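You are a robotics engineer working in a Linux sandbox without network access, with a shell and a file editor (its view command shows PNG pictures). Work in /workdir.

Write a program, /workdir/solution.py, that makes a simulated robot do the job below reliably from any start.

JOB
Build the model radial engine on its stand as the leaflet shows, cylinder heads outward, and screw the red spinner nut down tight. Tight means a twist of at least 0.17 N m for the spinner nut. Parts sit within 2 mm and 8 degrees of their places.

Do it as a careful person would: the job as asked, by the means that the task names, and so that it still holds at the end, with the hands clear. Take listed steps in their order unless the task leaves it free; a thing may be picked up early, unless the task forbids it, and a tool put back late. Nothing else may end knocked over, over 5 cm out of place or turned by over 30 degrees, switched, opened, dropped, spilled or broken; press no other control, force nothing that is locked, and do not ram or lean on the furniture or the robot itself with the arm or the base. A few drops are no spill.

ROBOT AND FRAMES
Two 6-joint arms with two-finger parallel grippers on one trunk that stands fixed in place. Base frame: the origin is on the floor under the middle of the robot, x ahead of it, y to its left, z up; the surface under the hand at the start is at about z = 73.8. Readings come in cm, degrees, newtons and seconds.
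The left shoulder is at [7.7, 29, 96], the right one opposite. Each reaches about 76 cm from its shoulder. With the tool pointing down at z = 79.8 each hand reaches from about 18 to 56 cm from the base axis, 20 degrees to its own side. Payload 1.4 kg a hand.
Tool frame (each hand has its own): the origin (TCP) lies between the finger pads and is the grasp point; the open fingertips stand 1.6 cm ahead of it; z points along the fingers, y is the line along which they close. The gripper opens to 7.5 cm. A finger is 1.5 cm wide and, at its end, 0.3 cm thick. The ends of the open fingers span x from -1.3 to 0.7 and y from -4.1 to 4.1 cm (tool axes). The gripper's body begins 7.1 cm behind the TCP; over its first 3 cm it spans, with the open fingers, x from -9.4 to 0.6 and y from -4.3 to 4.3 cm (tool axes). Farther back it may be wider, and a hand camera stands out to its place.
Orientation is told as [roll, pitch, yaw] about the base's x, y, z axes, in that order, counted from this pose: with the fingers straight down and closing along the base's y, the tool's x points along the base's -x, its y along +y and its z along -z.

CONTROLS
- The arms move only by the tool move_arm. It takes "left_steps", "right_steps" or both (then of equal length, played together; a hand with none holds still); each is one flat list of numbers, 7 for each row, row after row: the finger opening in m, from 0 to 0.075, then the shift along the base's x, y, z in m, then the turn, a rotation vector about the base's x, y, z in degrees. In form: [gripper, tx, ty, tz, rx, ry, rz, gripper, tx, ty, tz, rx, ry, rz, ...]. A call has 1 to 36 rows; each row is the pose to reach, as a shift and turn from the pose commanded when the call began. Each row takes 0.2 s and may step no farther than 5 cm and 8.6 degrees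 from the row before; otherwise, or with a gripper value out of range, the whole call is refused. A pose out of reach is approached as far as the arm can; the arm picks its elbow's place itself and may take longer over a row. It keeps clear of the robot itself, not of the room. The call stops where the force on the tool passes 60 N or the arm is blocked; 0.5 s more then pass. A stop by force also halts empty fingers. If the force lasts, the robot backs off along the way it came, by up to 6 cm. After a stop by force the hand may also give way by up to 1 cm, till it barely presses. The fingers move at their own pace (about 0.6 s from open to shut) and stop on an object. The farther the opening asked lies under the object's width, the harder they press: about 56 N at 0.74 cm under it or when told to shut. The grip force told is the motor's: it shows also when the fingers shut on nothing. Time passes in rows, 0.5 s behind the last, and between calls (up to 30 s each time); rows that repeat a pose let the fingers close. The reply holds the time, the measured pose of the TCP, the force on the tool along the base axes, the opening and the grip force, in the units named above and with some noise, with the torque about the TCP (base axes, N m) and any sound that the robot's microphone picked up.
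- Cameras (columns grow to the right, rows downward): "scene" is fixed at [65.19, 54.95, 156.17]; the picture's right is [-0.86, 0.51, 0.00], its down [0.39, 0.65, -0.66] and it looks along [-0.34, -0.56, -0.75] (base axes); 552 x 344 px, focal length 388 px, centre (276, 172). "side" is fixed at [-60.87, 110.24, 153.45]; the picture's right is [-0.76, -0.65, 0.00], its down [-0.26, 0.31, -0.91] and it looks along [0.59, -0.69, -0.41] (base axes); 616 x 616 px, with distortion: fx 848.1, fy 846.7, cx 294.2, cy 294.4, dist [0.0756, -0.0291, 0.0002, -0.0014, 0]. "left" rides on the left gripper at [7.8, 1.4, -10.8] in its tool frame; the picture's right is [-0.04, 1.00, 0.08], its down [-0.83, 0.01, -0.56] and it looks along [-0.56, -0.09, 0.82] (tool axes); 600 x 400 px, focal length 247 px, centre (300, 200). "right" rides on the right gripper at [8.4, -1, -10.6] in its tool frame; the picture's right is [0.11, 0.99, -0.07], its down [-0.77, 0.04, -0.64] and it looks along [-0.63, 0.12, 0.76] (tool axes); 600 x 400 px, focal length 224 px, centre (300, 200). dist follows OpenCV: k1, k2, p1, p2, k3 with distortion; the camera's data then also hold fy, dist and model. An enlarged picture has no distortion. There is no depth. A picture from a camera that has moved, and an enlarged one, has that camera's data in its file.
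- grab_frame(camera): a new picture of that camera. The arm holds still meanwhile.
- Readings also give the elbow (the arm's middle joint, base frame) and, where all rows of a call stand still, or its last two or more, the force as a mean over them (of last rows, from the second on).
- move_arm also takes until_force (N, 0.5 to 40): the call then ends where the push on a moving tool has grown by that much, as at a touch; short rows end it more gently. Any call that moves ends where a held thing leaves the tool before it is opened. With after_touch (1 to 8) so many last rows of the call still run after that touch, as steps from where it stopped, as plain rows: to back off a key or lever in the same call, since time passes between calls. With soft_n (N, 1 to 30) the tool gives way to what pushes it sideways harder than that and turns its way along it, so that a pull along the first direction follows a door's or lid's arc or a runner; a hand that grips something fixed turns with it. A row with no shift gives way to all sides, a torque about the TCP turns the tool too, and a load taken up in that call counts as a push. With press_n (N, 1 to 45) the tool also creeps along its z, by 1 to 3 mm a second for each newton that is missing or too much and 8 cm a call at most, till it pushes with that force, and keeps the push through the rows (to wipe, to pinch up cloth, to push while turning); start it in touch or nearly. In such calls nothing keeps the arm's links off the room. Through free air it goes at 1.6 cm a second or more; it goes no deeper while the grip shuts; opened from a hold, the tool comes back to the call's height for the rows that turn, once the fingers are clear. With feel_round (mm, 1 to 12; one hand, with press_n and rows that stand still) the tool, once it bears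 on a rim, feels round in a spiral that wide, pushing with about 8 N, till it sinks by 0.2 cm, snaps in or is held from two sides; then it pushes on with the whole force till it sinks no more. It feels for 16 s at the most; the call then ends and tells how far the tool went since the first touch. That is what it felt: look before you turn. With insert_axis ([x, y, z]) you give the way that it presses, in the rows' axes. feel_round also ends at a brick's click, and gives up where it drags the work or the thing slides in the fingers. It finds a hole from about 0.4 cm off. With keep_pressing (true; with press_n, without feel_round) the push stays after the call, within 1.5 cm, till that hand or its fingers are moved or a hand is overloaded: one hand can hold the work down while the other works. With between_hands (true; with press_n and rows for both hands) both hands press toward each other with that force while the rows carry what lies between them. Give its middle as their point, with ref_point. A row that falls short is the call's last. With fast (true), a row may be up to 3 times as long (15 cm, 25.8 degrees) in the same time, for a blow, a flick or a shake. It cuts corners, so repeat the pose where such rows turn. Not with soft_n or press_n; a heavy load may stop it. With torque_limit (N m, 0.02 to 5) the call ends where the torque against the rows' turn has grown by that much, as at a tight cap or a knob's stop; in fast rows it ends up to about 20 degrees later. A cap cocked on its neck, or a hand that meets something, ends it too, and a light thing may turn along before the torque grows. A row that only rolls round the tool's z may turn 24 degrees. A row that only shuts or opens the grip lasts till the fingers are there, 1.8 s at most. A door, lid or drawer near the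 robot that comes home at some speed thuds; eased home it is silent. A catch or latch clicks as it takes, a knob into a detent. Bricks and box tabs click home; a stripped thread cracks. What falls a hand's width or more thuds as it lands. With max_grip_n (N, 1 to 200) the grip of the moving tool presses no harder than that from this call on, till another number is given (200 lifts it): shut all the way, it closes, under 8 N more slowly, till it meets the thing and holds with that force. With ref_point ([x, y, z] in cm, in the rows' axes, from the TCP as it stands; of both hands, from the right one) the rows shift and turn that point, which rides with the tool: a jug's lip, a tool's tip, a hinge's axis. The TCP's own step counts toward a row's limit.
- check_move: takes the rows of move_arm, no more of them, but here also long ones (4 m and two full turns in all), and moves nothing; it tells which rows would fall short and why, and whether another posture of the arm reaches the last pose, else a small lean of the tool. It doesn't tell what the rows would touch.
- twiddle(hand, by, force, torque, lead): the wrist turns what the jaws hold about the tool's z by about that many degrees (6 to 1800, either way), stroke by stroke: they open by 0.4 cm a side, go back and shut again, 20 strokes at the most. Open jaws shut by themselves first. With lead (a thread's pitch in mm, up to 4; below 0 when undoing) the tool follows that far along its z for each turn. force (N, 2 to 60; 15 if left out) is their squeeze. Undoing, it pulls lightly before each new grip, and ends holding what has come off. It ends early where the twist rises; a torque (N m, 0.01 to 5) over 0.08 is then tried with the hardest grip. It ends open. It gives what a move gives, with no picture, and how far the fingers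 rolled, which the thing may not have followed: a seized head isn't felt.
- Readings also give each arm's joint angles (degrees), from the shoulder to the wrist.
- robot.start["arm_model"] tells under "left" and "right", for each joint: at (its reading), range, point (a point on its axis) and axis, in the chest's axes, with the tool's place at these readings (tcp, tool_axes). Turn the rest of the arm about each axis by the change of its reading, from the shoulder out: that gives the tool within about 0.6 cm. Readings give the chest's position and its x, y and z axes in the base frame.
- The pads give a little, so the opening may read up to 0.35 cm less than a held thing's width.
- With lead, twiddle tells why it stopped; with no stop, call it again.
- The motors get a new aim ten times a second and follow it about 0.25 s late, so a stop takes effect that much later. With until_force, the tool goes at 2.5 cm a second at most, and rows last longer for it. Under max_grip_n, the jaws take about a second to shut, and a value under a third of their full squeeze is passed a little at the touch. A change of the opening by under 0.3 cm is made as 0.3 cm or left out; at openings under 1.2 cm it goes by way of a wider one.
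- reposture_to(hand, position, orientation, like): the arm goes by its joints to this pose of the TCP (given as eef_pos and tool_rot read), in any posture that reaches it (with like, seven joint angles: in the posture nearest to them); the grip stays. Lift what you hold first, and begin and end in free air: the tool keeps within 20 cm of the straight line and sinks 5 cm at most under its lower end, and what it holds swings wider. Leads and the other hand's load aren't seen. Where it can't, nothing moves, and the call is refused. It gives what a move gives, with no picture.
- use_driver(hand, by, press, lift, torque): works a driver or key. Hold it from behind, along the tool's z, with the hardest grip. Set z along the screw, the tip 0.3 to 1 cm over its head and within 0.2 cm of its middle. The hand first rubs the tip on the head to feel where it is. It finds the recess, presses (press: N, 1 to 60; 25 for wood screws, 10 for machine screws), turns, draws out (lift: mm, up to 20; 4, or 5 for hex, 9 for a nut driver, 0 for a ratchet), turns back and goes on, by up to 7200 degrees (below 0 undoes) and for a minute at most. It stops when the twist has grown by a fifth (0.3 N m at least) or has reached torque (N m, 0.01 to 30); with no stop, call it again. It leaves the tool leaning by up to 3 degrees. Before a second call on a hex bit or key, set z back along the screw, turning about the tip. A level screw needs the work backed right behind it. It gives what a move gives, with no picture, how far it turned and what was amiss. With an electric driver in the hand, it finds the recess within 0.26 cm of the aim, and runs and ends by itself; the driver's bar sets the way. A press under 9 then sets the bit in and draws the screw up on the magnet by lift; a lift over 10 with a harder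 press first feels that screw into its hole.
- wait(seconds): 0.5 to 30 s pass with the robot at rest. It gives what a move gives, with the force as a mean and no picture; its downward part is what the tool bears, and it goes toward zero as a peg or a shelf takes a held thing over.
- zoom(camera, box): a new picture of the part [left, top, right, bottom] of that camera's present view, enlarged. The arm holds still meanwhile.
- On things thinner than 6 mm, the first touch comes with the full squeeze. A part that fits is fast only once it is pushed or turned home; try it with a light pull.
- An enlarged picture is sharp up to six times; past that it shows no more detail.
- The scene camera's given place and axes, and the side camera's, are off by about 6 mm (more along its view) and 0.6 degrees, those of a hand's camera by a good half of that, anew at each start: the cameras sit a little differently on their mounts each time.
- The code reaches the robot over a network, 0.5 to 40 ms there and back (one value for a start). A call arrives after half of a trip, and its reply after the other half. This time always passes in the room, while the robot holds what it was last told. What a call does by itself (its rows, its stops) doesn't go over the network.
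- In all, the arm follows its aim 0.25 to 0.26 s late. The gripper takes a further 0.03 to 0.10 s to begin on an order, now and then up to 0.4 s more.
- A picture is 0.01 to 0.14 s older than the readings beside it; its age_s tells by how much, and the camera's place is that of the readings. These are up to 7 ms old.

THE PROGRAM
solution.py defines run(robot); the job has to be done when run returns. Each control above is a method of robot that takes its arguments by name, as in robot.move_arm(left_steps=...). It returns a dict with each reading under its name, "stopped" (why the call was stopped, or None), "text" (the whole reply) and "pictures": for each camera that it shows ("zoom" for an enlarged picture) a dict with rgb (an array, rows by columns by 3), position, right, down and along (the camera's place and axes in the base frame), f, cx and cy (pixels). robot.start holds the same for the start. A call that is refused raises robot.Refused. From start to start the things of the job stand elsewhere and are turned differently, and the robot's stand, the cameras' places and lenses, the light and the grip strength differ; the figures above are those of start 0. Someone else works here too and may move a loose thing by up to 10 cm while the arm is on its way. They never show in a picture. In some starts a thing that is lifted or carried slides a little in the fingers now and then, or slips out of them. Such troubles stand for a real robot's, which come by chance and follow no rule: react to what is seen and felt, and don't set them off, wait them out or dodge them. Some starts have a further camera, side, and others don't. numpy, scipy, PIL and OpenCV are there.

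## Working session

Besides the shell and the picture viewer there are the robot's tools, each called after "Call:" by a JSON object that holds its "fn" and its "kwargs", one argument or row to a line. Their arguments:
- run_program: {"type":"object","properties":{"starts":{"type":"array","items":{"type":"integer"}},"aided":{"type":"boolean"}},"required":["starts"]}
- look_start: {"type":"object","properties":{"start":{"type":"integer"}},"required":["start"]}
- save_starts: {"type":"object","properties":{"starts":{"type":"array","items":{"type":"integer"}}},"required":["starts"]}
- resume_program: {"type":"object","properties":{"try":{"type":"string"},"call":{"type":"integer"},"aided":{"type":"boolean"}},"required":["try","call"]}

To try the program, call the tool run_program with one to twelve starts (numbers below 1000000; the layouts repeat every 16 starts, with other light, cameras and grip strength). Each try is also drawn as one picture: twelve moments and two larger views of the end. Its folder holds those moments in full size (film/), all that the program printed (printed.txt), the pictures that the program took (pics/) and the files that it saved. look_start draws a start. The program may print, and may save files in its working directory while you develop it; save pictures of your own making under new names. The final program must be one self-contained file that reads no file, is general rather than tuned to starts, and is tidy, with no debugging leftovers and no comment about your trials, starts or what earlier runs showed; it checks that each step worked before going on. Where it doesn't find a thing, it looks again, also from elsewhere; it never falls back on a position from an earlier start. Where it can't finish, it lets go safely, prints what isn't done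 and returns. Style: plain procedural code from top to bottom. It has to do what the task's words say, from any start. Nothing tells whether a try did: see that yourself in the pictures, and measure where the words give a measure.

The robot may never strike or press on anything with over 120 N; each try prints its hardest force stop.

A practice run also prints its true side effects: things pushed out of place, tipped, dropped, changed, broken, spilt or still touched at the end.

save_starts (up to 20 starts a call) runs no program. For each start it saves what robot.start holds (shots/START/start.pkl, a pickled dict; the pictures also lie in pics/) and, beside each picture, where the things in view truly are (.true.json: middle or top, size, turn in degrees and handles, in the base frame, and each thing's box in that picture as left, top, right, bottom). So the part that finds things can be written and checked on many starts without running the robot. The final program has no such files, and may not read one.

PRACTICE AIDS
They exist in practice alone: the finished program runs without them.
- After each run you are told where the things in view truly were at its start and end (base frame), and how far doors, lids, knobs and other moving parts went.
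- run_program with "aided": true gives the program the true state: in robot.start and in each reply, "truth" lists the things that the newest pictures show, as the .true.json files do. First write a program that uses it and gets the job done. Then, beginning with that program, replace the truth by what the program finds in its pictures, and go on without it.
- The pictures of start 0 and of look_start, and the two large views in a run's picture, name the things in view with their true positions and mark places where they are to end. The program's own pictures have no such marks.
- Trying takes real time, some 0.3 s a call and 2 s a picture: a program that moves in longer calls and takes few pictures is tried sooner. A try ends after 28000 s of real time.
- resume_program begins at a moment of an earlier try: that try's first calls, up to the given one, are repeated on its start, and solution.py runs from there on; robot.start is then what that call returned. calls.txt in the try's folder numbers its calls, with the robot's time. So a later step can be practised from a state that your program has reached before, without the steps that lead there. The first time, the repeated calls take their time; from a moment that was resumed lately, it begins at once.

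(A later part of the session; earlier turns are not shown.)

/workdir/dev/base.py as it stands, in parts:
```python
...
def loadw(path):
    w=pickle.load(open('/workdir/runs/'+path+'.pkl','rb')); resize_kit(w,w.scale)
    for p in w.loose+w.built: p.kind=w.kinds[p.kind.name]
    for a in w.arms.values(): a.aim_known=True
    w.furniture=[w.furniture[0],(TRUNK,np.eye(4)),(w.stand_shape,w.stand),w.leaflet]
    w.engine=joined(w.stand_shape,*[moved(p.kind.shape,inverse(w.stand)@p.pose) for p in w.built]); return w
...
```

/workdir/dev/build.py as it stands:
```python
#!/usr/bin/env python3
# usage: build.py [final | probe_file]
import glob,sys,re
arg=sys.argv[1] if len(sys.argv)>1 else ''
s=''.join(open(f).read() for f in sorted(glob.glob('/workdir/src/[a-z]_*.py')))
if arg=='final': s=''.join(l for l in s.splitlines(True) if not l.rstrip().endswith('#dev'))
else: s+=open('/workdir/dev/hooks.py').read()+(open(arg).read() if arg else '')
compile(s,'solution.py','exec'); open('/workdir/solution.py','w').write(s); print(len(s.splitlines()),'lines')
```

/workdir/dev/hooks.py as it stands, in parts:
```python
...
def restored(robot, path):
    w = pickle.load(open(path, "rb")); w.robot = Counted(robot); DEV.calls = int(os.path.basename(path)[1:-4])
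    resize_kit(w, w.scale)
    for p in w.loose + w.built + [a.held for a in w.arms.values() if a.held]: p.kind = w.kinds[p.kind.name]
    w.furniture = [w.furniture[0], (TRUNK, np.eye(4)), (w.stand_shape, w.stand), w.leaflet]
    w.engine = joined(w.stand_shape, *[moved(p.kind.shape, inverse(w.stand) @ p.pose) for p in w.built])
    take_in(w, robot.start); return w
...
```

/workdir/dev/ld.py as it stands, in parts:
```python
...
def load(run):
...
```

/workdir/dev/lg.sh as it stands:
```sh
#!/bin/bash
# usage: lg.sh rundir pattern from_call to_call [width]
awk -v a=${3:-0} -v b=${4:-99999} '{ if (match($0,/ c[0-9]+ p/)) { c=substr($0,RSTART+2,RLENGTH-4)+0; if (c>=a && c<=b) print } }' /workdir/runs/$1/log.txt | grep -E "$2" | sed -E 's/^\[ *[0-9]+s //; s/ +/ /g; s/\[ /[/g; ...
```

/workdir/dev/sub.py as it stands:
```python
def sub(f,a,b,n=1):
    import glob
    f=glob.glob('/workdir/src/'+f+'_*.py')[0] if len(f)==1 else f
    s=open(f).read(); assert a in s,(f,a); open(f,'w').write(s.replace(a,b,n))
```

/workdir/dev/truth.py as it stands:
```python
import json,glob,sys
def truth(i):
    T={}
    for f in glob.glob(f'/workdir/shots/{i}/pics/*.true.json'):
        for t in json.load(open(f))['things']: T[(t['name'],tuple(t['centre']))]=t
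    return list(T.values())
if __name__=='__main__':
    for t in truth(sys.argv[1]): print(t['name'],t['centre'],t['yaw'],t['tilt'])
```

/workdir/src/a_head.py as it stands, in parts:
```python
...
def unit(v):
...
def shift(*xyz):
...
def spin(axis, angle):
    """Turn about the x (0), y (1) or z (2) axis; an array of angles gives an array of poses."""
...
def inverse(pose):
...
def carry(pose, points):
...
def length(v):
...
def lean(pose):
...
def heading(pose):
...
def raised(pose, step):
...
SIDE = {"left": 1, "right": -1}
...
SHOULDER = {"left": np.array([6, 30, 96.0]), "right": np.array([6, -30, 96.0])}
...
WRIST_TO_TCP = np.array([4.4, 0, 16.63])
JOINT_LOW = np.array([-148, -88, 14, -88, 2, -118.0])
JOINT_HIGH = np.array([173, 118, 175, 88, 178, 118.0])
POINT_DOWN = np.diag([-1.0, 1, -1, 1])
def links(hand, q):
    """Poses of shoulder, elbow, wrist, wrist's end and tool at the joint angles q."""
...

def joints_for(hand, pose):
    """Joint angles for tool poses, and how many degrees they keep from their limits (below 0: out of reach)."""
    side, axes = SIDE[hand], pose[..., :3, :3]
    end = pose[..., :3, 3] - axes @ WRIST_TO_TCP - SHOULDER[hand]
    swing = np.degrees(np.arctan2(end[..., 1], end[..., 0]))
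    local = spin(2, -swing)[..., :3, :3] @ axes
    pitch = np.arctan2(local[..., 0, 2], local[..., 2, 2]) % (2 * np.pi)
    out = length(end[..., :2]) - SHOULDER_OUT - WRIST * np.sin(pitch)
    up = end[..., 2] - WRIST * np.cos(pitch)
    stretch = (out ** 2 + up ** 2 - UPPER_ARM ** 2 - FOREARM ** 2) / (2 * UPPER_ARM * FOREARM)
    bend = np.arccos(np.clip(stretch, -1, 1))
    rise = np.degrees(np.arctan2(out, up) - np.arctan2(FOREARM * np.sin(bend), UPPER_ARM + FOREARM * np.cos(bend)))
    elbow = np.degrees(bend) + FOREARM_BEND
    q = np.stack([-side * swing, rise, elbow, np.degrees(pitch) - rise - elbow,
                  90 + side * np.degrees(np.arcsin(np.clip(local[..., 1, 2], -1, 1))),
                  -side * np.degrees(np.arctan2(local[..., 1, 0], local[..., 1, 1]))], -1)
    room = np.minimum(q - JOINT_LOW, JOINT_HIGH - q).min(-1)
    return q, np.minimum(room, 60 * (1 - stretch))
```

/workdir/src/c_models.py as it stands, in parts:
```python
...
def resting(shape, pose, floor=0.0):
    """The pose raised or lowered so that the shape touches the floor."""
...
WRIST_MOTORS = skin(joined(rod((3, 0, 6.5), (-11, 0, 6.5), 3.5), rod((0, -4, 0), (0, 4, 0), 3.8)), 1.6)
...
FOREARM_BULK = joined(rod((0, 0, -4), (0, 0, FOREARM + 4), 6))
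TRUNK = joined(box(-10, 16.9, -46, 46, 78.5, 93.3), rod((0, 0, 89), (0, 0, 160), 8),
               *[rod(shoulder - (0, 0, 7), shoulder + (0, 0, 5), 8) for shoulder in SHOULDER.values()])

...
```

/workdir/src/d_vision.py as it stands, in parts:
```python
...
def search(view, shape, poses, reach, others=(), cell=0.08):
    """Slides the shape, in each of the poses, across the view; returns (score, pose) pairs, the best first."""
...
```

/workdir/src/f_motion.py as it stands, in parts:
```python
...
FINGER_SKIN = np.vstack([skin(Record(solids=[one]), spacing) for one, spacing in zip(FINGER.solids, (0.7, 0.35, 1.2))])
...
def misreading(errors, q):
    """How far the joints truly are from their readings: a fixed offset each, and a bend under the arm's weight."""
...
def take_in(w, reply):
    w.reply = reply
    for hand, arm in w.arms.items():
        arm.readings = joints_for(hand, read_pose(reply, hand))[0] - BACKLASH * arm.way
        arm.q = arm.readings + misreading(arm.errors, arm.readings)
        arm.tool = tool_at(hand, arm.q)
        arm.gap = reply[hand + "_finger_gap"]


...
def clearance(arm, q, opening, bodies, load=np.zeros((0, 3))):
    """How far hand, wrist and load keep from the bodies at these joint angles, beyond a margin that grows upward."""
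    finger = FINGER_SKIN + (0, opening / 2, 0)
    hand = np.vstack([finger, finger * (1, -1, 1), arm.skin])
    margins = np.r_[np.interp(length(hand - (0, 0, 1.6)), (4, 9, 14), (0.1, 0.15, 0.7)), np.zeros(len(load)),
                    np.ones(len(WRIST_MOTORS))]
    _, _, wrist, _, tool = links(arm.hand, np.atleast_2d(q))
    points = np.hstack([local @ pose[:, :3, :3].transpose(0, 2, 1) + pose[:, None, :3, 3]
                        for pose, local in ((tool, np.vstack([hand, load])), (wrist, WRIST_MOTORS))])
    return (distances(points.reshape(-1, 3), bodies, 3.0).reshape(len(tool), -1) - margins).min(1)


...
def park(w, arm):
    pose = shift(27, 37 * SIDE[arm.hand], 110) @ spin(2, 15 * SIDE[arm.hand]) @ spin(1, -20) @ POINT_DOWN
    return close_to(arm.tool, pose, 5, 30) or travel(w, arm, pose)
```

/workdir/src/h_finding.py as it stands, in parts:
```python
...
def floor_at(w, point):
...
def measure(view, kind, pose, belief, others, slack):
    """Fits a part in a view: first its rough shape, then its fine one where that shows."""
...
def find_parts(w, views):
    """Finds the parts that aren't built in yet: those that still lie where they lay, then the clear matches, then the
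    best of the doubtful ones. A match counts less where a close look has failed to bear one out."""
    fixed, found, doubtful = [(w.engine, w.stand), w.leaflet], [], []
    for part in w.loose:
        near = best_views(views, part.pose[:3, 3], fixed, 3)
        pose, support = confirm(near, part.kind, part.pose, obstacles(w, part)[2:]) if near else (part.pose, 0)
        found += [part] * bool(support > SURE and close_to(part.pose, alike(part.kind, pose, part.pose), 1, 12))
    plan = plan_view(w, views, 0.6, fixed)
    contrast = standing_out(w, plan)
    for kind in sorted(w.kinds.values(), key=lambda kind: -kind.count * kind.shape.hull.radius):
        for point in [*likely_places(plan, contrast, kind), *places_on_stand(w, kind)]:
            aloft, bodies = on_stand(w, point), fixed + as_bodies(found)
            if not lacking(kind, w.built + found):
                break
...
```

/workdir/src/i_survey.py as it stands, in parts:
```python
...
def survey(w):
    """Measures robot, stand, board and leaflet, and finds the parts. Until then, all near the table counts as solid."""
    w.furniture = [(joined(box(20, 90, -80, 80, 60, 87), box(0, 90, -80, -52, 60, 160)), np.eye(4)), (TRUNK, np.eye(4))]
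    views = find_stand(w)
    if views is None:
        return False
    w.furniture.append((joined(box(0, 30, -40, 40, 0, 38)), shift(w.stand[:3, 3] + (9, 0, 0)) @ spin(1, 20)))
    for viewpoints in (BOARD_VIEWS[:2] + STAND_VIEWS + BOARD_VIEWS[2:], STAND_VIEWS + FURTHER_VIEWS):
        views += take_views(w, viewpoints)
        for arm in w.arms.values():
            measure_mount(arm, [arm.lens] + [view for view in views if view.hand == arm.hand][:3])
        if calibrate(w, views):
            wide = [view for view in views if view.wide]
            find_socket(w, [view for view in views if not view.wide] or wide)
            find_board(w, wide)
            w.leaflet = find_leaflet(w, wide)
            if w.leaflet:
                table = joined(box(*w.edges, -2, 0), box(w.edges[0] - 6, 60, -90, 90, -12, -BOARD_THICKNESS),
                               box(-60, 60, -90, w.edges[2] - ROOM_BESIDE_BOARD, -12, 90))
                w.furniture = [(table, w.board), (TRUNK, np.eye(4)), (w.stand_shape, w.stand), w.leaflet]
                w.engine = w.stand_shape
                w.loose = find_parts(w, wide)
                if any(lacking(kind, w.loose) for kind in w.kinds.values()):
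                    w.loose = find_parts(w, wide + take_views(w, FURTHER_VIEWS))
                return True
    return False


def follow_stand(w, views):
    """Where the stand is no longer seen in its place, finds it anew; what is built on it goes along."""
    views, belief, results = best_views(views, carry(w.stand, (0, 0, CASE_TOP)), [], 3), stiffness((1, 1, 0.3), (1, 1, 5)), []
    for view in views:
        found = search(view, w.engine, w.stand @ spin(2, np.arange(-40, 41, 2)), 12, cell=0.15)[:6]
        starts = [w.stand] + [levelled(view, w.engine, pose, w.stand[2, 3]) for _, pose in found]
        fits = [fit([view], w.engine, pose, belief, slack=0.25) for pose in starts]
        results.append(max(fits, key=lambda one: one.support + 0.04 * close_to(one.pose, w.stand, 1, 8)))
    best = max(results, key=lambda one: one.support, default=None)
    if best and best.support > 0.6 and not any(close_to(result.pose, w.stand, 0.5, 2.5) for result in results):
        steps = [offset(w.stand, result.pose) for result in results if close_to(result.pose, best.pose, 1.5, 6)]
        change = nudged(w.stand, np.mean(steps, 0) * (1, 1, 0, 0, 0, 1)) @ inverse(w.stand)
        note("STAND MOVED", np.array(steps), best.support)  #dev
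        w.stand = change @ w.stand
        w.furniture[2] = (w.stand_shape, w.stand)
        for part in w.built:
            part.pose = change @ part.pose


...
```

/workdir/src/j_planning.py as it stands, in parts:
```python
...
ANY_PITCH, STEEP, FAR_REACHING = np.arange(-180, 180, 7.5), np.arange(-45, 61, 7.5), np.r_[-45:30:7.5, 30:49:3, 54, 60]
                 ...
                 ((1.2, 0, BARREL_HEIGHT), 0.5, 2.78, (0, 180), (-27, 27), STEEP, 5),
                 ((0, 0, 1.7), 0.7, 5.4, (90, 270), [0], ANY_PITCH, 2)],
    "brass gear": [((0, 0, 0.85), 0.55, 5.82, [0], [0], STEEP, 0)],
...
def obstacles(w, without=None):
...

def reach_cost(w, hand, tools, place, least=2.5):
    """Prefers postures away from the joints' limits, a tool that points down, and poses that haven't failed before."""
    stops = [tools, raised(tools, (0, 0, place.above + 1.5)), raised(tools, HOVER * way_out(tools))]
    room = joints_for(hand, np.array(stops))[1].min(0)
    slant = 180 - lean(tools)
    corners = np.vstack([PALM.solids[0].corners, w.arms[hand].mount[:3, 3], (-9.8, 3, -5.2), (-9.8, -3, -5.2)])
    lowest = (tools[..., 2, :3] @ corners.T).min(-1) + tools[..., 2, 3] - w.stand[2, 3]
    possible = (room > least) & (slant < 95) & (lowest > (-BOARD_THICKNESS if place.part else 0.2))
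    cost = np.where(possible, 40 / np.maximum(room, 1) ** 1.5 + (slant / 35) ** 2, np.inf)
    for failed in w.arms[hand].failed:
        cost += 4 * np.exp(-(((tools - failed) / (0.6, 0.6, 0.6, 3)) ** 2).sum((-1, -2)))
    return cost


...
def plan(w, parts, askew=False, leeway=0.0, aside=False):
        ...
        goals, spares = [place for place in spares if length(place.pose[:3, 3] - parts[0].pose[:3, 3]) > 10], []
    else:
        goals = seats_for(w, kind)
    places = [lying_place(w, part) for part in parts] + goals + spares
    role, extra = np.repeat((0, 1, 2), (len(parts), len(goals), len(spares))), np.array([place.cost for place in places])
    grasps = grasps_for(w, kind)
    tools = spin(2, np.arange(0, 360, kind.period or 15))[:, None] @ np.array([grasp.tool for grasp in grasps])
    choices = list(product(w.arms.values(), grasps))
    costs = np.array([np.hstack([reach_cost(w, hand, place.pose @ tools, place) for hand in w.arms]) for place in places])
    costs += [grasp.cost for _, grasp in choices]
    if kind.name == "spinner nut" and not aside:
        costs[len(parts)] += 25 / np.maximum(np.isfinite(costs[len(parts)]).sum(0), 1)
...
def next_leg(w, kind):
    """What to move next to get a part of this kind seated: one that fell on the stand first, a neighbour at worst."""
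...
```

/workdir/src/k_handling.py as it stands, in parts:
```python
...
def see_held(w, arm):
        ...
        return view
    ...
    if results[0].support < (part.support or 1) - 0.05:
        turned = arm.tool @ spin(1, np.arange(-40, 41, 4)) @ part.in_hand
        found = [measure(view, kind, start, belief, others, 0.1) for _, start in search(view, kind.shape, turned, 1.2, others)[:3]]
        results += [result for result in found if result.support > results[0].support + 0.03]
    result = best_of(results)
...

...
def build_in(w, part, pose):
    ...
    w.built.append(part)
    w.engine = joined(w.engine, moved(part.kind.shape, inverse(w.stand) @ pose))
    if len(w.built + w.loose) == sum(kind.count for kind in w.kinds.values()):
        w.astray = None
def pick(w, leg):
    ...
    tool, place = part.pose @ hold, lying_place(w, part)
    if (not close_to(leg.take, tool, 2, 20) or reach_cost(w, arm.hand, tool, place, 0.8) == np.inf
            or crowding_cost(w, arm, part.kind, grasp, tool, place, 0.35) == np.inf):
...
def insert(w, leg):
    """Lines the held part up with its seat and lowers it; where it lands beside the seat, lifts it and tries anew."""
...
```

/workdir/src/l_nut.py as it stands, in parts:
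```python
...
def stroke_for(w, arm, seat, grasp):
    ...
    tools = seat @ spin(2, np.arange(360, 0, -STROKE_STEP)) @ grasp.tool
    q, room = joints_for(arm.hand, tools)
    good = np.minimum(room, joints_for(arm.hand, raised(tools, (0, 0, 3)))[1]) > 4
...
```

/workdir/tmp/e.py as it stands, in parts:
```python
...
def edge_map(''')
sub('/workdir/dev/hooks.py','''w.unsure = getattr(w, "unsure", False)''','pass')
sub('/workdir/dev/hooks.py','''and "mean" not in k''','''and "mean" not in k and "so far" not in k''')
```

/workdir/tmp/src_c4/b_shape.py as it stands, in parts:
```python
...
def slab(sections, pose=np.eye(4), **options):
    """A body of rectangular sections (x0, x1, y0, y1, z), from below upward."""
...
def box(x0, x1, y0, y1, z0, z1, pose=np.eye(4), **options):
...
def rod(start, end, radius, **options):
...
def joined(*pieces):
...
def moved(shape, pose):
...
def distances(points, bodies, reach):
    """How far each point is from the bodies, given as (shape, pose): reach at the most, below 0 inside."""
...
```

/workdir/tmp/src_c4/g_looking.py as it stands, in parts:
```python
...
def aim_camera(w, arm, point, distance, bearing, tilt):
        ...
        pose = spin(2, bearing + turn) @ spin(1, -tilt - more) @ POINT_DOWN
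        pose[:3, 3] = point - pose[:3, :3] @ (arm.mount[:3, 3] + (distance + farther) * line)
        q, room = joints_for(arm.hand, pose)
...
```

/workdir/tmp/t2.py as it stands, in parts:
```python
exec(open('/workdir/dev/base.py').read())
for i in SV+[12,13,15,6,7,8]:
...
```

```bash
cd /workdir && cat > dev/cx.sh <<'E'
#!/bin/bash
# usage: cx.sh rundir pattern before after [width] [max matches]
grep -m${6:-99} -B$3 -A$4 -E "$2" /workdir/runs/$1/log.txt | grep -vE 'checkpoint|KEY' | sed -E 's/^\[ *[0-9]+s //; s/ +/ /g; s/\[ /[/g; s/ \]/]/g; s/np.float64//g; s/np.int32//g' | cut -c1-${5:-140}; echo
E
chmod +x dev/cx.sh; dev/cx.sh 024_start11 'INSERT FAILED' 14 3; dev/cx.sh 024_start2 'INSERT FAILED' 12 3; sh dev/lg.sh 024_start11 'engine' 0 999 | awk '{printf "%s ",$4}'
```

```text
c342 p175] plan cylinder 2 [63.81 27.94] [('l', 1.2, 30), ('l', 1.0, 30)] 
c345 p176] lying cylinder 0.71 [-0.42 0.16 0.04 -0.43 0.6 -1.37] lean 0.74 z 0.04
c348 p176] at [-0.14 -0.11 -0.08 -0.04 0.36 -0.2]
c349 p176] shut 2.52 2.67 [-0.13 -0.12 -0.08 0.02 0.29 -0.25]
c351 p177] held [0.74] 550 [0.07 0.04 -0.08 -0.6 -0.11 -0.73] gap 2.52 
c353 p178] held [0.59] 1891 [0.01 -0.01 0.01 0.37 -0.84 0.48] gap 2.52 
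c354 p179] engine 0.72 3867 [-0.22 0.03 0.11 -0.16 -0.11 0.19] 
c356 p180] held [0.61] 1888 [-0.02 -0.01 0. 0.24 -0.24 -0.02] gap 2.52 
c357 p181] engine 0.71 3674 [-0.24 -0.01 0.02 -0.24 -0.03 0.2] 
c357 p181] rel [0.42 -0.13 2.21 -0.27 -1.28 -0.09]
c358 p181] down 0 [0.33 -0.09 1.9 -0.12 -1.4 -0.02] [-3.2, 1.7, 6.9]
c359 p182] held [0.63] 1990 [-0.08 -0.01 -0.04 0.38 -2.74 -0.24] gap 2.52 
c360 p183] engine 0.71 3622 [-0.26 -0.02 -0.11 -0.3 0.02 0.19] 
c360 p183] sits? cylinder [0.4 -0.1 2.09 -0.75 -4.12 -0.35] along -0.38 across 2.1
c360 p183] INSERT FAILED
c363 p184] held [0.63] 2015 [-0.03 -0.01 0.02 0.23 -0.37 -0.02] gap 2.52 
c364 p185] engine 0.71 3908 [-0.23 0.11 0.03 -0.18 0.1 0.11] 
c366 p186] held [0.64] 1998 [-0.01 -0.09 -0.01 3.07 -0.02 -1.42] gap 2.52 
--
c444 p224] held [0.79] 1021 [0. 0. -0.01 0.02 0.02 -0.02] gap 0.86 
c445 p225] engine 0.77 969 [0.05 0.14 0.02 0.02 0.03 -0.33] 
c445 p225] rel [0.1 -0.11 8.97 0.05 -0.18 -0.17]
c448 p225] down 0 [0.16 0.12 1.1 0.45 -0.19 0.05] [-1.4, 0.5, 2.2]
c449 p226] held [0.74] 914 [-0.02 -0.02 -0.1 1.03 2.76 -0.94] gap 0.86 
c450 p227] engine 0.73 3656 [-0.03 0.02 0.06 0.22 -0.12 -0.5] 
c450 p227] sits? ignition ring [0.23 0.2 1.14 -2.69 0.92 -0.] along 0.25 across 0.29
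c452 p228] held [0.78] 975 [0. 0. -0.02 0.06 0.24 -0.05] gap 0.86 
c453 p229] engine 0.76 993 [0.16 0.08 0.15 0.1 0.02 -0.29] 
c453 p229] rel [-0.29 -0.3 8.44 -0.13 0.04 -0.06]
c456 p229] down 1 [0.26 -0.01 1.18 0.71 -0.65 -0.24] [0.3, 0.2, 1.8]
c457 p230] held [0.75] 899 [-0.02 -0.01 -0. 0.26 0.28 -0.27] gap 0.86 
c458 p231] engine 0.74 3542 [-0.08 0.07 0.07 0.29 -0.16 -0.5] 
c458 p231] sits? ignition ring [0.53 0.04 1.27 0.05 -0.54 -0.] along 0.39 across 0.51
c458 p231] INSERT FAILED
c461 p232] held [0.8] 947 [-0.01 -0.01 0.02 0.02 0.19 -0.01] gap 0.86 
c462 p233] engine 0.74 840 [-0.01 -0.05 0.08 -0.04 0.34 -0.59] 
c464 p234] held [0.79] 951 [0. 0. -0. -0.01 -0. 0.01] gap 0.86 

c81 p55] at [0.03 0.07 -0. 0.17 -0.17 0.23]
c82 p55] shut 0.85 0.99 [0.06 0.07 0.02 0.08 -0.15 0.3]
c84 p56] held [0.53] 362 [0.35 -0.16 -0.48 0.72 -5.6 -3.46] gap 0.85 
c86 p57] held [0.6] 339 [0.01 0. 0. -0.07 -0.04 -0.01] gap 0.85 
c87 p58] engine 0.87 1078 [-0.07 -0.1 -0.08 -0.21 0.06 0.07] 
c89 p59] held [0.59] 339 [0.01 0. -0.01 -0.03 -0.17 -0.02] gap 0.85 
c90 p60] engine 0.87 1214 [-0.02 -0.03 -0.06 -0.28 0.07 0.07] 
c90 p60] rel [-0.13 0. 1.56 -0.15 0.13 0.24]
c91 p60] down 0 [-0.07 0.01 1.45 -0.15 -0.06 0.2] [3.1, -3.0, 11.3]
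c92 p61] held [0.63] 341 [0.11 0.01 -0.06 -2.49 0.34 -5.51] gap 0.85 SLID
c93 p62] engine 0.86 1205 [-0.06 -0.07 -0.16 -0.19 0.1 0.15] 
c93 p62] sits? crankshaft [-0.1 0.15 1.57 -0.14 0. 6.17] along -0.9 across 1.3
c93 p62] INSERT FAILED
c96 p63] held [0.65] 336 [-0.24 -0. 0.06 -1.02 -3.28 -2.58] gap 0.85 SLID
c98 p64] held [0.64] 340 [-0.02 -0.01 0.02 0.08 -0.73 -0.] gap 0.85 
c99 p65] engine 0.87 1183 [-0.1 -0.05 -0.07 -0.26 0.18 0.01] 
c101 p66] held [0.68] 334 [0.22 0.02 -0.05 -0.34 4.68 -0.01] gap 0.85 SLID
c102 p67] engine 0.87 1226 [-0.13 -0.11 -0.08 -0.36 0.17 -0.11] 
c102 p67] INSERT FAILED
c105 p68] held [0.68] 342 [-0.23 -0. 0.06 0.35 -4.3 0.56] gap 0.85 SLID
c107 p69] held [0.66] 339 [0. 0.01 -0.01 -0.16 -0.31 -0.25] gap 0.85 

0.81 0.8 0.8 0.78 0.77 0.82 0.84 0.79 0.76 0.83 0.79 0.77 0.75 0.75 0.75 0.74 0.74 0.75 0.73 0.74 0.75 0.76 0.75 0.74 0.73 0.74 0.73 0.74 0.74 0.74 0.73 0.74 0.73 0.74 0.72 0.77 0.73 0.73 0.73 0.73 0.73 0.73 0.73 0.76 0.75 0.77 0.76 0.78 0.72 0.71 0.71 0.71 0.71 0.69 0.72 0.69 0.7 0.62 0.72 0.71 0.72 0.72 0.73 0.74 0.73 0.68 0.7 0.76 0.77 0.73 0.76 0.74 0.74 0.76 0.72 0.73 0.73 0.69 0.65 0.68 0.62 0.61 0.7 0.69 0.64 0.63 0.71 0.69 0.69 0.65 0.68 0.67 0.66 0.66 0.66 0.66 0.66 0.68 0.69 0.71 0.7 0.72 0.7 0.69 0.69 0.7 0.7 0.7 0.7 0.7 0.69 0.69 0.69 0.7 0.69 0.67 0.67 0.68 0.67 0.68 0.68 0.68 0.66 0.64 0.64 0.65 0.64 0.65 0.64 0.64 0.6 
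```

```bash
cd /workdir && ls runs/024_start11/o*.jpg | tail -1; dev/mont.py tmp/m.png 3 0.8 runs/024_start2/o00{55,56,61}.jpg runs/024_start11/o0{182,226}.jpg $(ls runs/024_start11/o*.jpg | tail -1); sh dev/lg.sh 024_start2 'held|sits|down|rel|RELE|plan' 107 135; sh dev/lg.sh 024_start2 'mount|calib' 0 135 300
```

```text
runs/024_start11/o0361.jpg
c107 p69] held [0.66] 339 [0. 0.01 -0.01 -0.16 -0.31 -0.25] gap 0.85 
c110 p69] plan crankshaft 2 [39.26 5.92] [('r', 0.6, 14), ('r', 0.4, 14)] 
c118 p71] held [0.77] 325 [0.03 0.02 -0.11 0.43 1.68 1.41] gap 0.9 
c120 p72] held [0.79] 327 [0.03 -0.01 -0.05 -0.1 -0.47 -0.41] gap 0.9 
c123 p74] held [0.81] 327 [0.01 -0.01 -0. -0.21 0.21 -0.94] gap 0.9 
c124 p75] rel [0.11 0.12 1.95 0.18 -0.41 1.19]
c125 p75] down 0 [0.01 0.04 -0.06 0.11 -0.06 -0.05] [-1.2, -0.3, 2.3]
c126 p76] held hidden
c127 p77] sits? crankshaft [0.04 0.01 -0.05 0.07 -0.01 -0.11] along 0.03 across 0.03
c131 p79] RELEASED 0.84 160
c131 p79] sits? crankshaft [0. -0.02 -0.19 -1.08 1.05 -0.29] along 0.02 across 0.04
c131 p79] plan cylinder 9 [45.36 -35.87] [('r', 0.6, 23), ('r', 0.8, 23)] 
c72 p54] mount left [0.17 -0.23 -0.16 0.24 0.61 -0.2] 0.87
c72 p54] mount right [0.12 -0.15 -0.04 0.08 0.05 -0.11] 0.85
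c72 p54] calibration [0.04 1.59 0.67 -0. 0. -2.73 -0. 0.58 -0.1 -0.12 -1.26 1.72 1.81 0. 0.39 0.01 0.03 0.06 -0. 0.02 -0.09 -0.01 -1.9 0.11 -0.03 0.17 -2.44 1.74 0. 0.16 0.01 0.05 0.15
```

View /workdir/tmp/m.png

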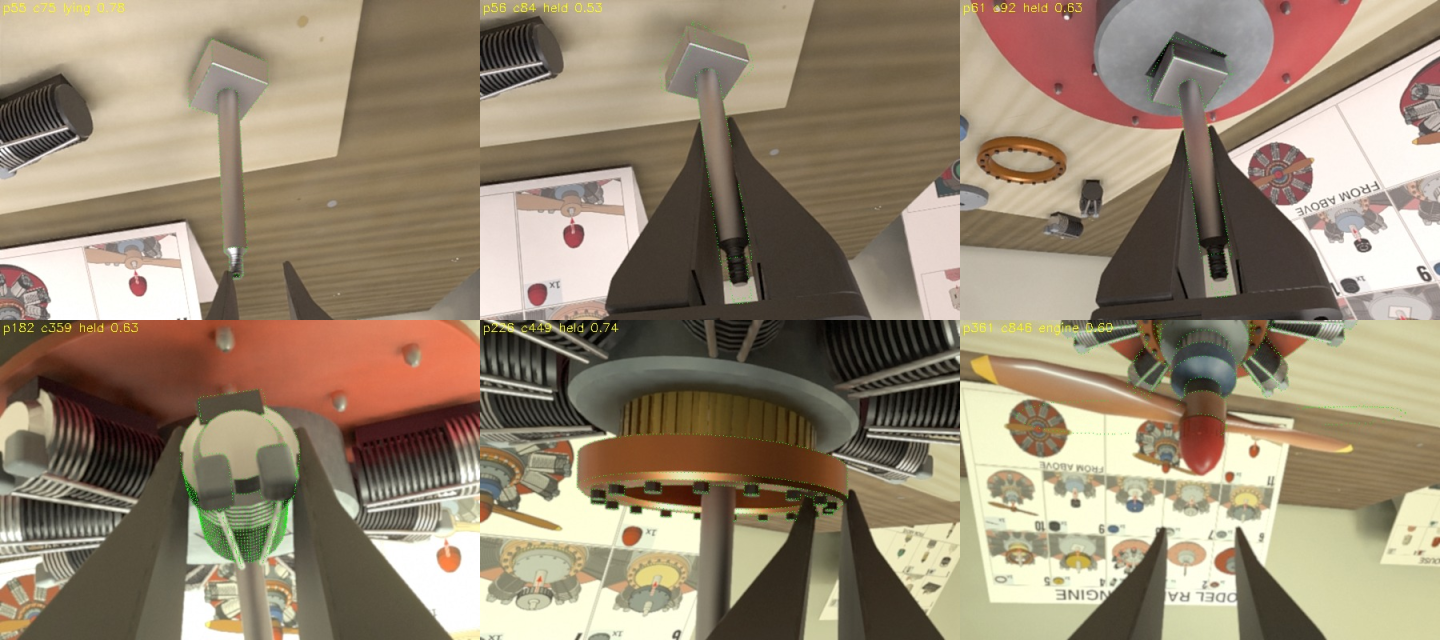

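```bash
cd /workdir && cp -r src tmp/src_c5 && python3 - <<'E'
import sys,re,glob; sys.path.insert(0,'dev')
from sub import sub
# joint limits in reading space
sub('a','''def joints_for(hand, pose):
    """Joint angles for tool poses, and how many degrees they keep from their limits (below 0: out of reach)."""
    side, axes = SIDE[hand], pose[..., :3, :3]
    end = pose[..., :3, 3] - axes @ WRIST_TO_TCP - SHOULDER[hand]''','''def joints_for(arm, pose):
    """Joint angles for tool poses, and how many degrees they keep from their limits (below 0: out of reach)."""
    side, axes = SIDE[arm.hand], pose[..., :3, :3]
    end = pose[..., :3, 3] - axes @ WRIST_TO_TCP - SHOULDER[arm.hand]''')
sub('a','''    room = np.minimum(q - JOINT_LOW, JOINT_HIGH - q).min(-1)''','''    room = np.minimum(q - arm.errors[:6] - JOINT_LOW, JOINT_HIGH + arm.errors[:6] - q).min(-1)''')
for f in glob.glob('src/*.py'):
    s=open(f).read()
    s=s.replace('joints_for(arm.hand,','joints_for(arm,').replace('joints_for(hand, read_pose','joints_for(arm, read_pose').replace('reach_cost(w, arm.hand,','reach_cost(w, arm,')
    s=s.replace('obstacles(w, part)[2:]','obstacles(w, part)[1:]').replace('w.furniture[2] =','w.furniture[1] =')
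    open(f,'w').write(s)
sub('j','def reach_cost(w, hand, tools','def reach_cost(w, arm, tools')
sub('j','joints_for(hand, np.array(stops))','joints_for(arm, np.array(stops))')
sub('j','w.arms[hand].mount[:3, 3]','arm.mount[:3, 3]')
sub('j','for failed in w.arms[hand].failed','for failed in arm.failed')
sub('j','''    costs = np.array([np.hstack([reach_cost(w, hand, place.pose @ tools, place) for hand in w.arms]) for place in places])''','''    costs = np.array([np.hstack([reach_cost(w, arm, place.pose @ tools, place) for arm in w.arms.values()])
                      for place in places])''')
# trunk
sub('c','''TRUNK = joined(box(-10, 16.9, -46, 46, 78.5, 93.3), rod((0, 0, 89), (0, 0, 160), 8),
               *[rod(shoulder - (0, 0, 7), shoulder + (0, 0, 5), 8) for shoulder in SHOULDER.values()])''','''TRUNK = joined(slab([(-10, front, -44.5, 44.5, z) for front, z in ((15, 77.6), (16.5, 79.2), (16.5, 86.8), (15, 88.4))]),
               rod((0, 0, 86), (0, 0, 160), 8),
               *[rod(shoulder - (0, 0, 10), shoulder + (0, 0, 5), 9) for shoulder in SHOULDER.values()])''')
sub('f','''    """How far hand, wrist and load keep from the bodies at these joint angles, beyond a margin that grows upward."""
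    finger = FINGER_SKIN + (0, opening / 2, 0)
    hand = np.vstack([finger, finger * (1, -1, 1), arm.skin])
    margins = np.r_[np.interp(length(hand - (0, 0, 1.6)), (4, 9, 14), (0.1, 0.15, 0.7)), np.zeros(len(load)),
                    np.ones(len(WRIST_MOTORS))]
    _, _, wrist, _, tool = links(arm.hand, np.atleast_2d(q))
    points = np.hstack([local @ pose[:, :3, :3].transpose(0, 2, 1) + pose[:, None, :3, 3]
                        for pose, local in ((tool, np.vstack([hand, load])), (wrist, WRIST_MOTORS))])
    return (distances(points.reshape(-1, 3), bodies, 3.0).reshape(len(tool), -1) - margins).min(1)
''','''    """How far hand, wrist and load keep from the bodies at these joint angles, beyond a margin that grows upward, and
    from the space that the robot, going by its readings, keeps free round its trunk."""
    finger, q, gaps = FINGER_SKIN + (0, opening / 2, 0), np.atleast_2d(q), []
    hand = np.vstack([finger, finger * (1, -1, 1), arm.skin])
    margins = np.r_[np.interp(length(hand - (0, 0, 1.6)), (4, 9, 14), (0.1, 0.15, 0.7)), np.zeros(len(load)),
                    np.ones(len(WRIST_MOTORS))]
    for angles, things, margin in ((q, bodies, margins), (q - misreading(arm.errors, q), [(TRUNK, np.eye(4))], 0.4)):
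        _, _, wrist, _, tool = links(arm.hand, angles)
        points = np.hstack([local @ pose[:, :3, :3].transpose(0, 2, 1) + pose[:, None, :3, 3]
                            for pose, local in ((tool, np.vstack([hand, load])), (wrist, WRIST_MOTORS))])
        gaps.append(distances(points.reshape(-1, 3), things, 3.0).reshape(len(q), -1) - margin)
    return np.hstack(gaps).min(1)
''')
sub('f','spin(2, 15 * SIDE[arm.hand]) @ spin(1, -20) @ POINT_DOWN','spin(2, 15 * SIDE[arm.hand]) @ spin(1, -27) @ POINT_DOWN')
sub('i',', np.eye(4)), (TRUNK, np.eye(4))]',', np.eye(4))]')
sub('i','(table, w.board), (TRUNK, np.eye(4)), ','(table, w.board), ')
for f in ('dev/hooks.py','dev/base.py'):
    s=open(f).read(); s=s.replace('(TRUNK, np.eye(4)), ','').replace('(TRUNK,np.eye(4)),',''); open(f,'w').write(s)
# side hold
sub('j','''                 ((0, 0, 1.7), 0.7, 5.4, (90, 270), [0], ANY_PITCH, 2)],''','''                 ((1.2, 0, 1.5), 0.6, 3.0, (0, 180), (-98, -90, -82, 82, 90, 98), FAR_REACHING, 2),
                 ((0, 0, 1.7), 0.7, 5.4, (90, 270), [0], ANY_PITCH, 2)],''')
# depth variants
sub('k','''        turned = arm.tool @ spin(1, np.arange(-40, 41, 4)) @ part.in_hand
        found = [measure(view, kind, start, belief, others, 0.1) for _, start in search(view, kind.shape, turned, 1.2, others)[:3]]
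''','''        turned, line = arm.tool @ spin(1, np.arange(-40, 41, 4)) @ part.in_hand, unit(pose[:3, 3] - view.pose[:3, 3])
        starts = search(view, kind.shape, np.vstack([raised(turned, k * line) for k in (-0.5, 0, 0.5, 1)]), 1.2, others)
        found = [measure(view, kind, start, belief, others, 0.1) for _, start in starts[:4]]
''')
sub('k','''    w.engine = joined(w.engine, moved(part.kind.shape, inverse(w.stand) @ pose))
''','''    piece = moved(part.kind.shape, inverse(w.stand) @ pose)
    if part.kind.name == "propeller":  # its blades may turn
        piece = Record(edges=piece.edges[length(piece.edges[:, :2]) < 1.5 * w.scale], solids=piece.solids[:1])
    w.engine = joined(w.engine, piece)
''')
E
grep -n "joints_for(" src/*.py | grep -v "joints_for(arm" ; grep -n "furniture\|obstacles(.*\[" src/*.py | cut -c1-150
cat > tmp/t3.py <<'E'
exec(open('/workdir/dev/base.py').read())
w=loadw('024_start14/w697'); t=time.time(); leg=next_leg(w,w.kinds['nose case']); print(time.time()-t, leg and (leg.take, joints_for(leg.arm,leg.take)))
w=loadw('024_start15/w385'); t=time.time(); leg=next_leg(w,w.kinds['cylinder']); print(time.time()-t, leg and (leg.take, joints_for(leg.arm,leg.take)))
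import resource; print(resource.getrusage(0).ru_maxrss/1e3)
E
python3 tmp/t3.py
```

```text
src/f_motion.py:166:    bodies = obstacles(w) + [(HAND_BULK, other.tool), (FOREARM_BULK, links(other.hand, other.q)[1])]
src/g_looking.py:48:        if room > 4 and clearance(arm, q, arm.gap, obstacles(w))[0] > 1.8:
src/h_finding.py:246:        pose, support = confirm(near, part.kind, part.pose, obstacles(w, part)[1:]) if near else (part.pose, 0)
src/i_survey.py:52:    w.furniture = [(joined(box(20, 90, -80, 80, 60, 87), box(0, 90, -80, -52, 60, 160)), np.eye(4))]
src/i_survey.py:56:    w.furniture.append((joined(box(0, 30, -40, 40, 0, 38)), shift(w.stand[:3, 3] + (9, 0, 0)) @ spin(1, 20)))
src/i_survey.py:69:                w.furniture = [(table, w.board), (w.stand_shape, w.stand), w.leaflet]
src/i_survey.py:92:        w.furniture[1] = (w.stand_shape, w.stand)
src/j_planning.py:43:    return w.furniture + as_bodies(part for part in w.built + w.loose if part is not without)
src/k_handling.py:11:    kind, others, middle = part.kind, obstacles(w, part)[1:], carry(part.pose, part.kind.shape.hull.middle)
src/l_nut.py:14:        good[good] = clearance(arm, q[good], grasp.opening, w.furniture) > 1
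plan nose case 86 [ 20.499 -28.206] [('r', 1.0, 30), ('r', 1.1, 29)]   
0.36228299140930176 (array([[ -0.744,   0.511,  -0.43 ,  20.993],
       [  0.443,   0.86 ,   0.255, -28.499],
       [  0.5  ,   0.   ,  -0.866,  76.847],
       [  0.   ,   0.   ,   0.   ,   1.   ]]), (array([-10.466,  35.017, 129.761,  43.662,  80.029,  17.729]), np.float64(42.4664455647186)))
plan cylinder 432 [ 65.966 -37.904] [('r', 3.8, 39), ('r', 3.2, 36), ('r', 3.0, 30), ('r', 3.7, 45), ('l', 0.3, 14), ('l', 0.4, 14)] ASKEW  
7.643113136291504 (array([[ -0.785,   0.122,   0.607,  66.318],
       [  0.022,   0.985,  -0.17 , -39.232],
       [ -0.619,  -0.12 ,  -0.776,  75.836],
       [  0.   ,   0.   ,   0.   ,   1.   ]]), (array([-6.917, 65.861, 60.165, 15.214, 95.46 , -4.17 ]), np.float64(18.626384424268064)))
214.48
```

```bash
cd /workdir && cat > tmp/st3.py <<'E'
exec(open('/workdir/dev/base.py').read())
_n=note
def note(*a): pass
rng=np.random.default_rng(int(sys.argv[2]))
for run in sys.argv[1].split(','):
    cps=sorted(int(os.path.basename(f)[1:-4]) for f in glob.glob(f'runs/024_start{run}/w[0-9]*.pkl'))
    byn={}
    for c in cps:
        n=len(pickle.load(open(f'runs/024_start{run}/w{c}.pkl','rb')).built); byn.setdefault(n,c)
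    for n,name,cnt in ((0,'crankshaft',6),(9,'cylinder',24),(10,'brass gear',8),(11,'ignition ring',6),(12,'gear cover',8),(13,'steel gear',6),(14,'nose case',6),(15,'spacer',8),(16,'propeller',6),(17,'spinner nut',10)):
        w=loadw(f'024_start{run}/w{byn[min(n,max(byn))]}'); kind=w.kinds[name]; bad=[]; t=time.time(); done=0
        for a in w.arms.values(): a.failed=[]
        while done<cnt:
            e=w.edges; x=rng.uniform(e[0]-3,e[1]+1); y=rng.uniform(e[2]-4,e[3]+3)
            if e[0]+4<x<e[1]-4 and e[2]+4<y<e[3]-4: continue
            p=carry(w.board,(x,y,0)); ri=0 if rng.random()<.6 or name in ('crankshaft','gear cover','nose case','steel gear') else rng.integers(len(kind.rests))
            if p[0]<19.5: continue
            pose=resting(kind.shape,shift(p)@spin(2,rng.uniform(0,360))@kind.rests[ri],floor_at(w,p))
            if distances(carry(pose,kind.skin),w.furniture[:1],1).min()<-.1 or distances(np.vstack([carry(pose,kind.skin)+(0,0,h) for h in (0,1.5,2.5)]),w.furniture[1:],3).min()<1.2: continue
            w.loose=[Record(kind=kind,pose=pose,score=1,unseated=False)]; done+=1
            if not next_leg(w,kind): bad.append((*p[:2].round().astype(int).tolist(),int(heading(pose)),int(lean(pose)),f'b{x:.0f},{y:.0f}'))
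        print(run,name,len(bad),'/',cnt,bad,round(time.time()-t),flush=True)
E
(timeout 560 python3 tmp/st3.py 14,3 1 > tmp/a.txt 2>&1 &) ; timeout 560 python3 tmp/st3.py 5,11 2 > tmp/b.txt 2>&1; sleep 5; cat tmp/a.txt tmp/b.txt | grep -v " 0 / "
```

```text
5 steel gear 1 / 6 [(65, 0, 55, 0, 'b9,10')] 4
11 cylinder 2 / 24 [(69, -4, -27, 0, 'b13,-6'), (65, -38, 6, 180, 'b10,-40')] 196
11 spacer 2 / 8 [(69, -4, -67, 90, 'b13,-6'), (69, 3, -33, 0, 'b13,1')] 11
11 spinner nut 1 / 10 [(68, 3, -111, 0, 'b12,0')] 13
```

```bash
cd /workdir && cat tmp/a.txt tmp/b.txt | cut -c1-40 | tr '\n' ';'
```

```text
14 crankshaft 0 / 6 [] 1;14 cylinder 0 / 24 [] 257;14 brass gear 0 / 8 [] 0;14 ignition ring 0 / 6 [] 10;14 gear cover 0 / 8 [] 1;14 steel gear 0 / 6 [] 0;14 nose case 0 / 6 [] 1;14 spacer 0 / 8 [] 5;14 propeller 0 / 6 [] 0;14 spinner nut 0 / 10 [] 1;3 crankshaft 0 / 6 [] 1;5 crankshaft 0 / 6 [] 1;5 cylinder 0 / 24 [] 38;5 brass gear 0 / 8 [] 0;5 ignition ring 0 / 6 [] 1;5 gear cover 0 / 8 [] 0;5 steel gear 1 / 6 [(65, 0, 55, 0, 'b9,1;5 nose case 0 / 6 [] 0;5 spacer 0 / 8 [] 1;5 propeller 0 / 6 [] 0;5 spinner nut 0 / 10 [] 1;11 crankshaft 0 / 6 [] 1;11 cylinder 2 / 24 [(69, -4, -27, 0, 'b1;11 brass gear 0 / 8 [] 0;11 ignition ring 0 / 6 [] 2;11 gear cover 0 / 8 [] 5;11 steel gear 0 / 6 [] 1;11 nose case 0 / 6 [] 0;11 spacer 2 / 8 [(69, -4, -67, 90, 'b13,;11 propeller 0 / 6 [] 1;11 spinner nut 1 / 10 [(68, 3, -111, 0, ;
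```

```bash
cd /workdir && pkill -f st3.py; rm -rf runs/019_start0/pics runs/022_start{1,4,9,10,5,11,14}/pics; python3 dev/build.py
```

```text
2007 lines
```

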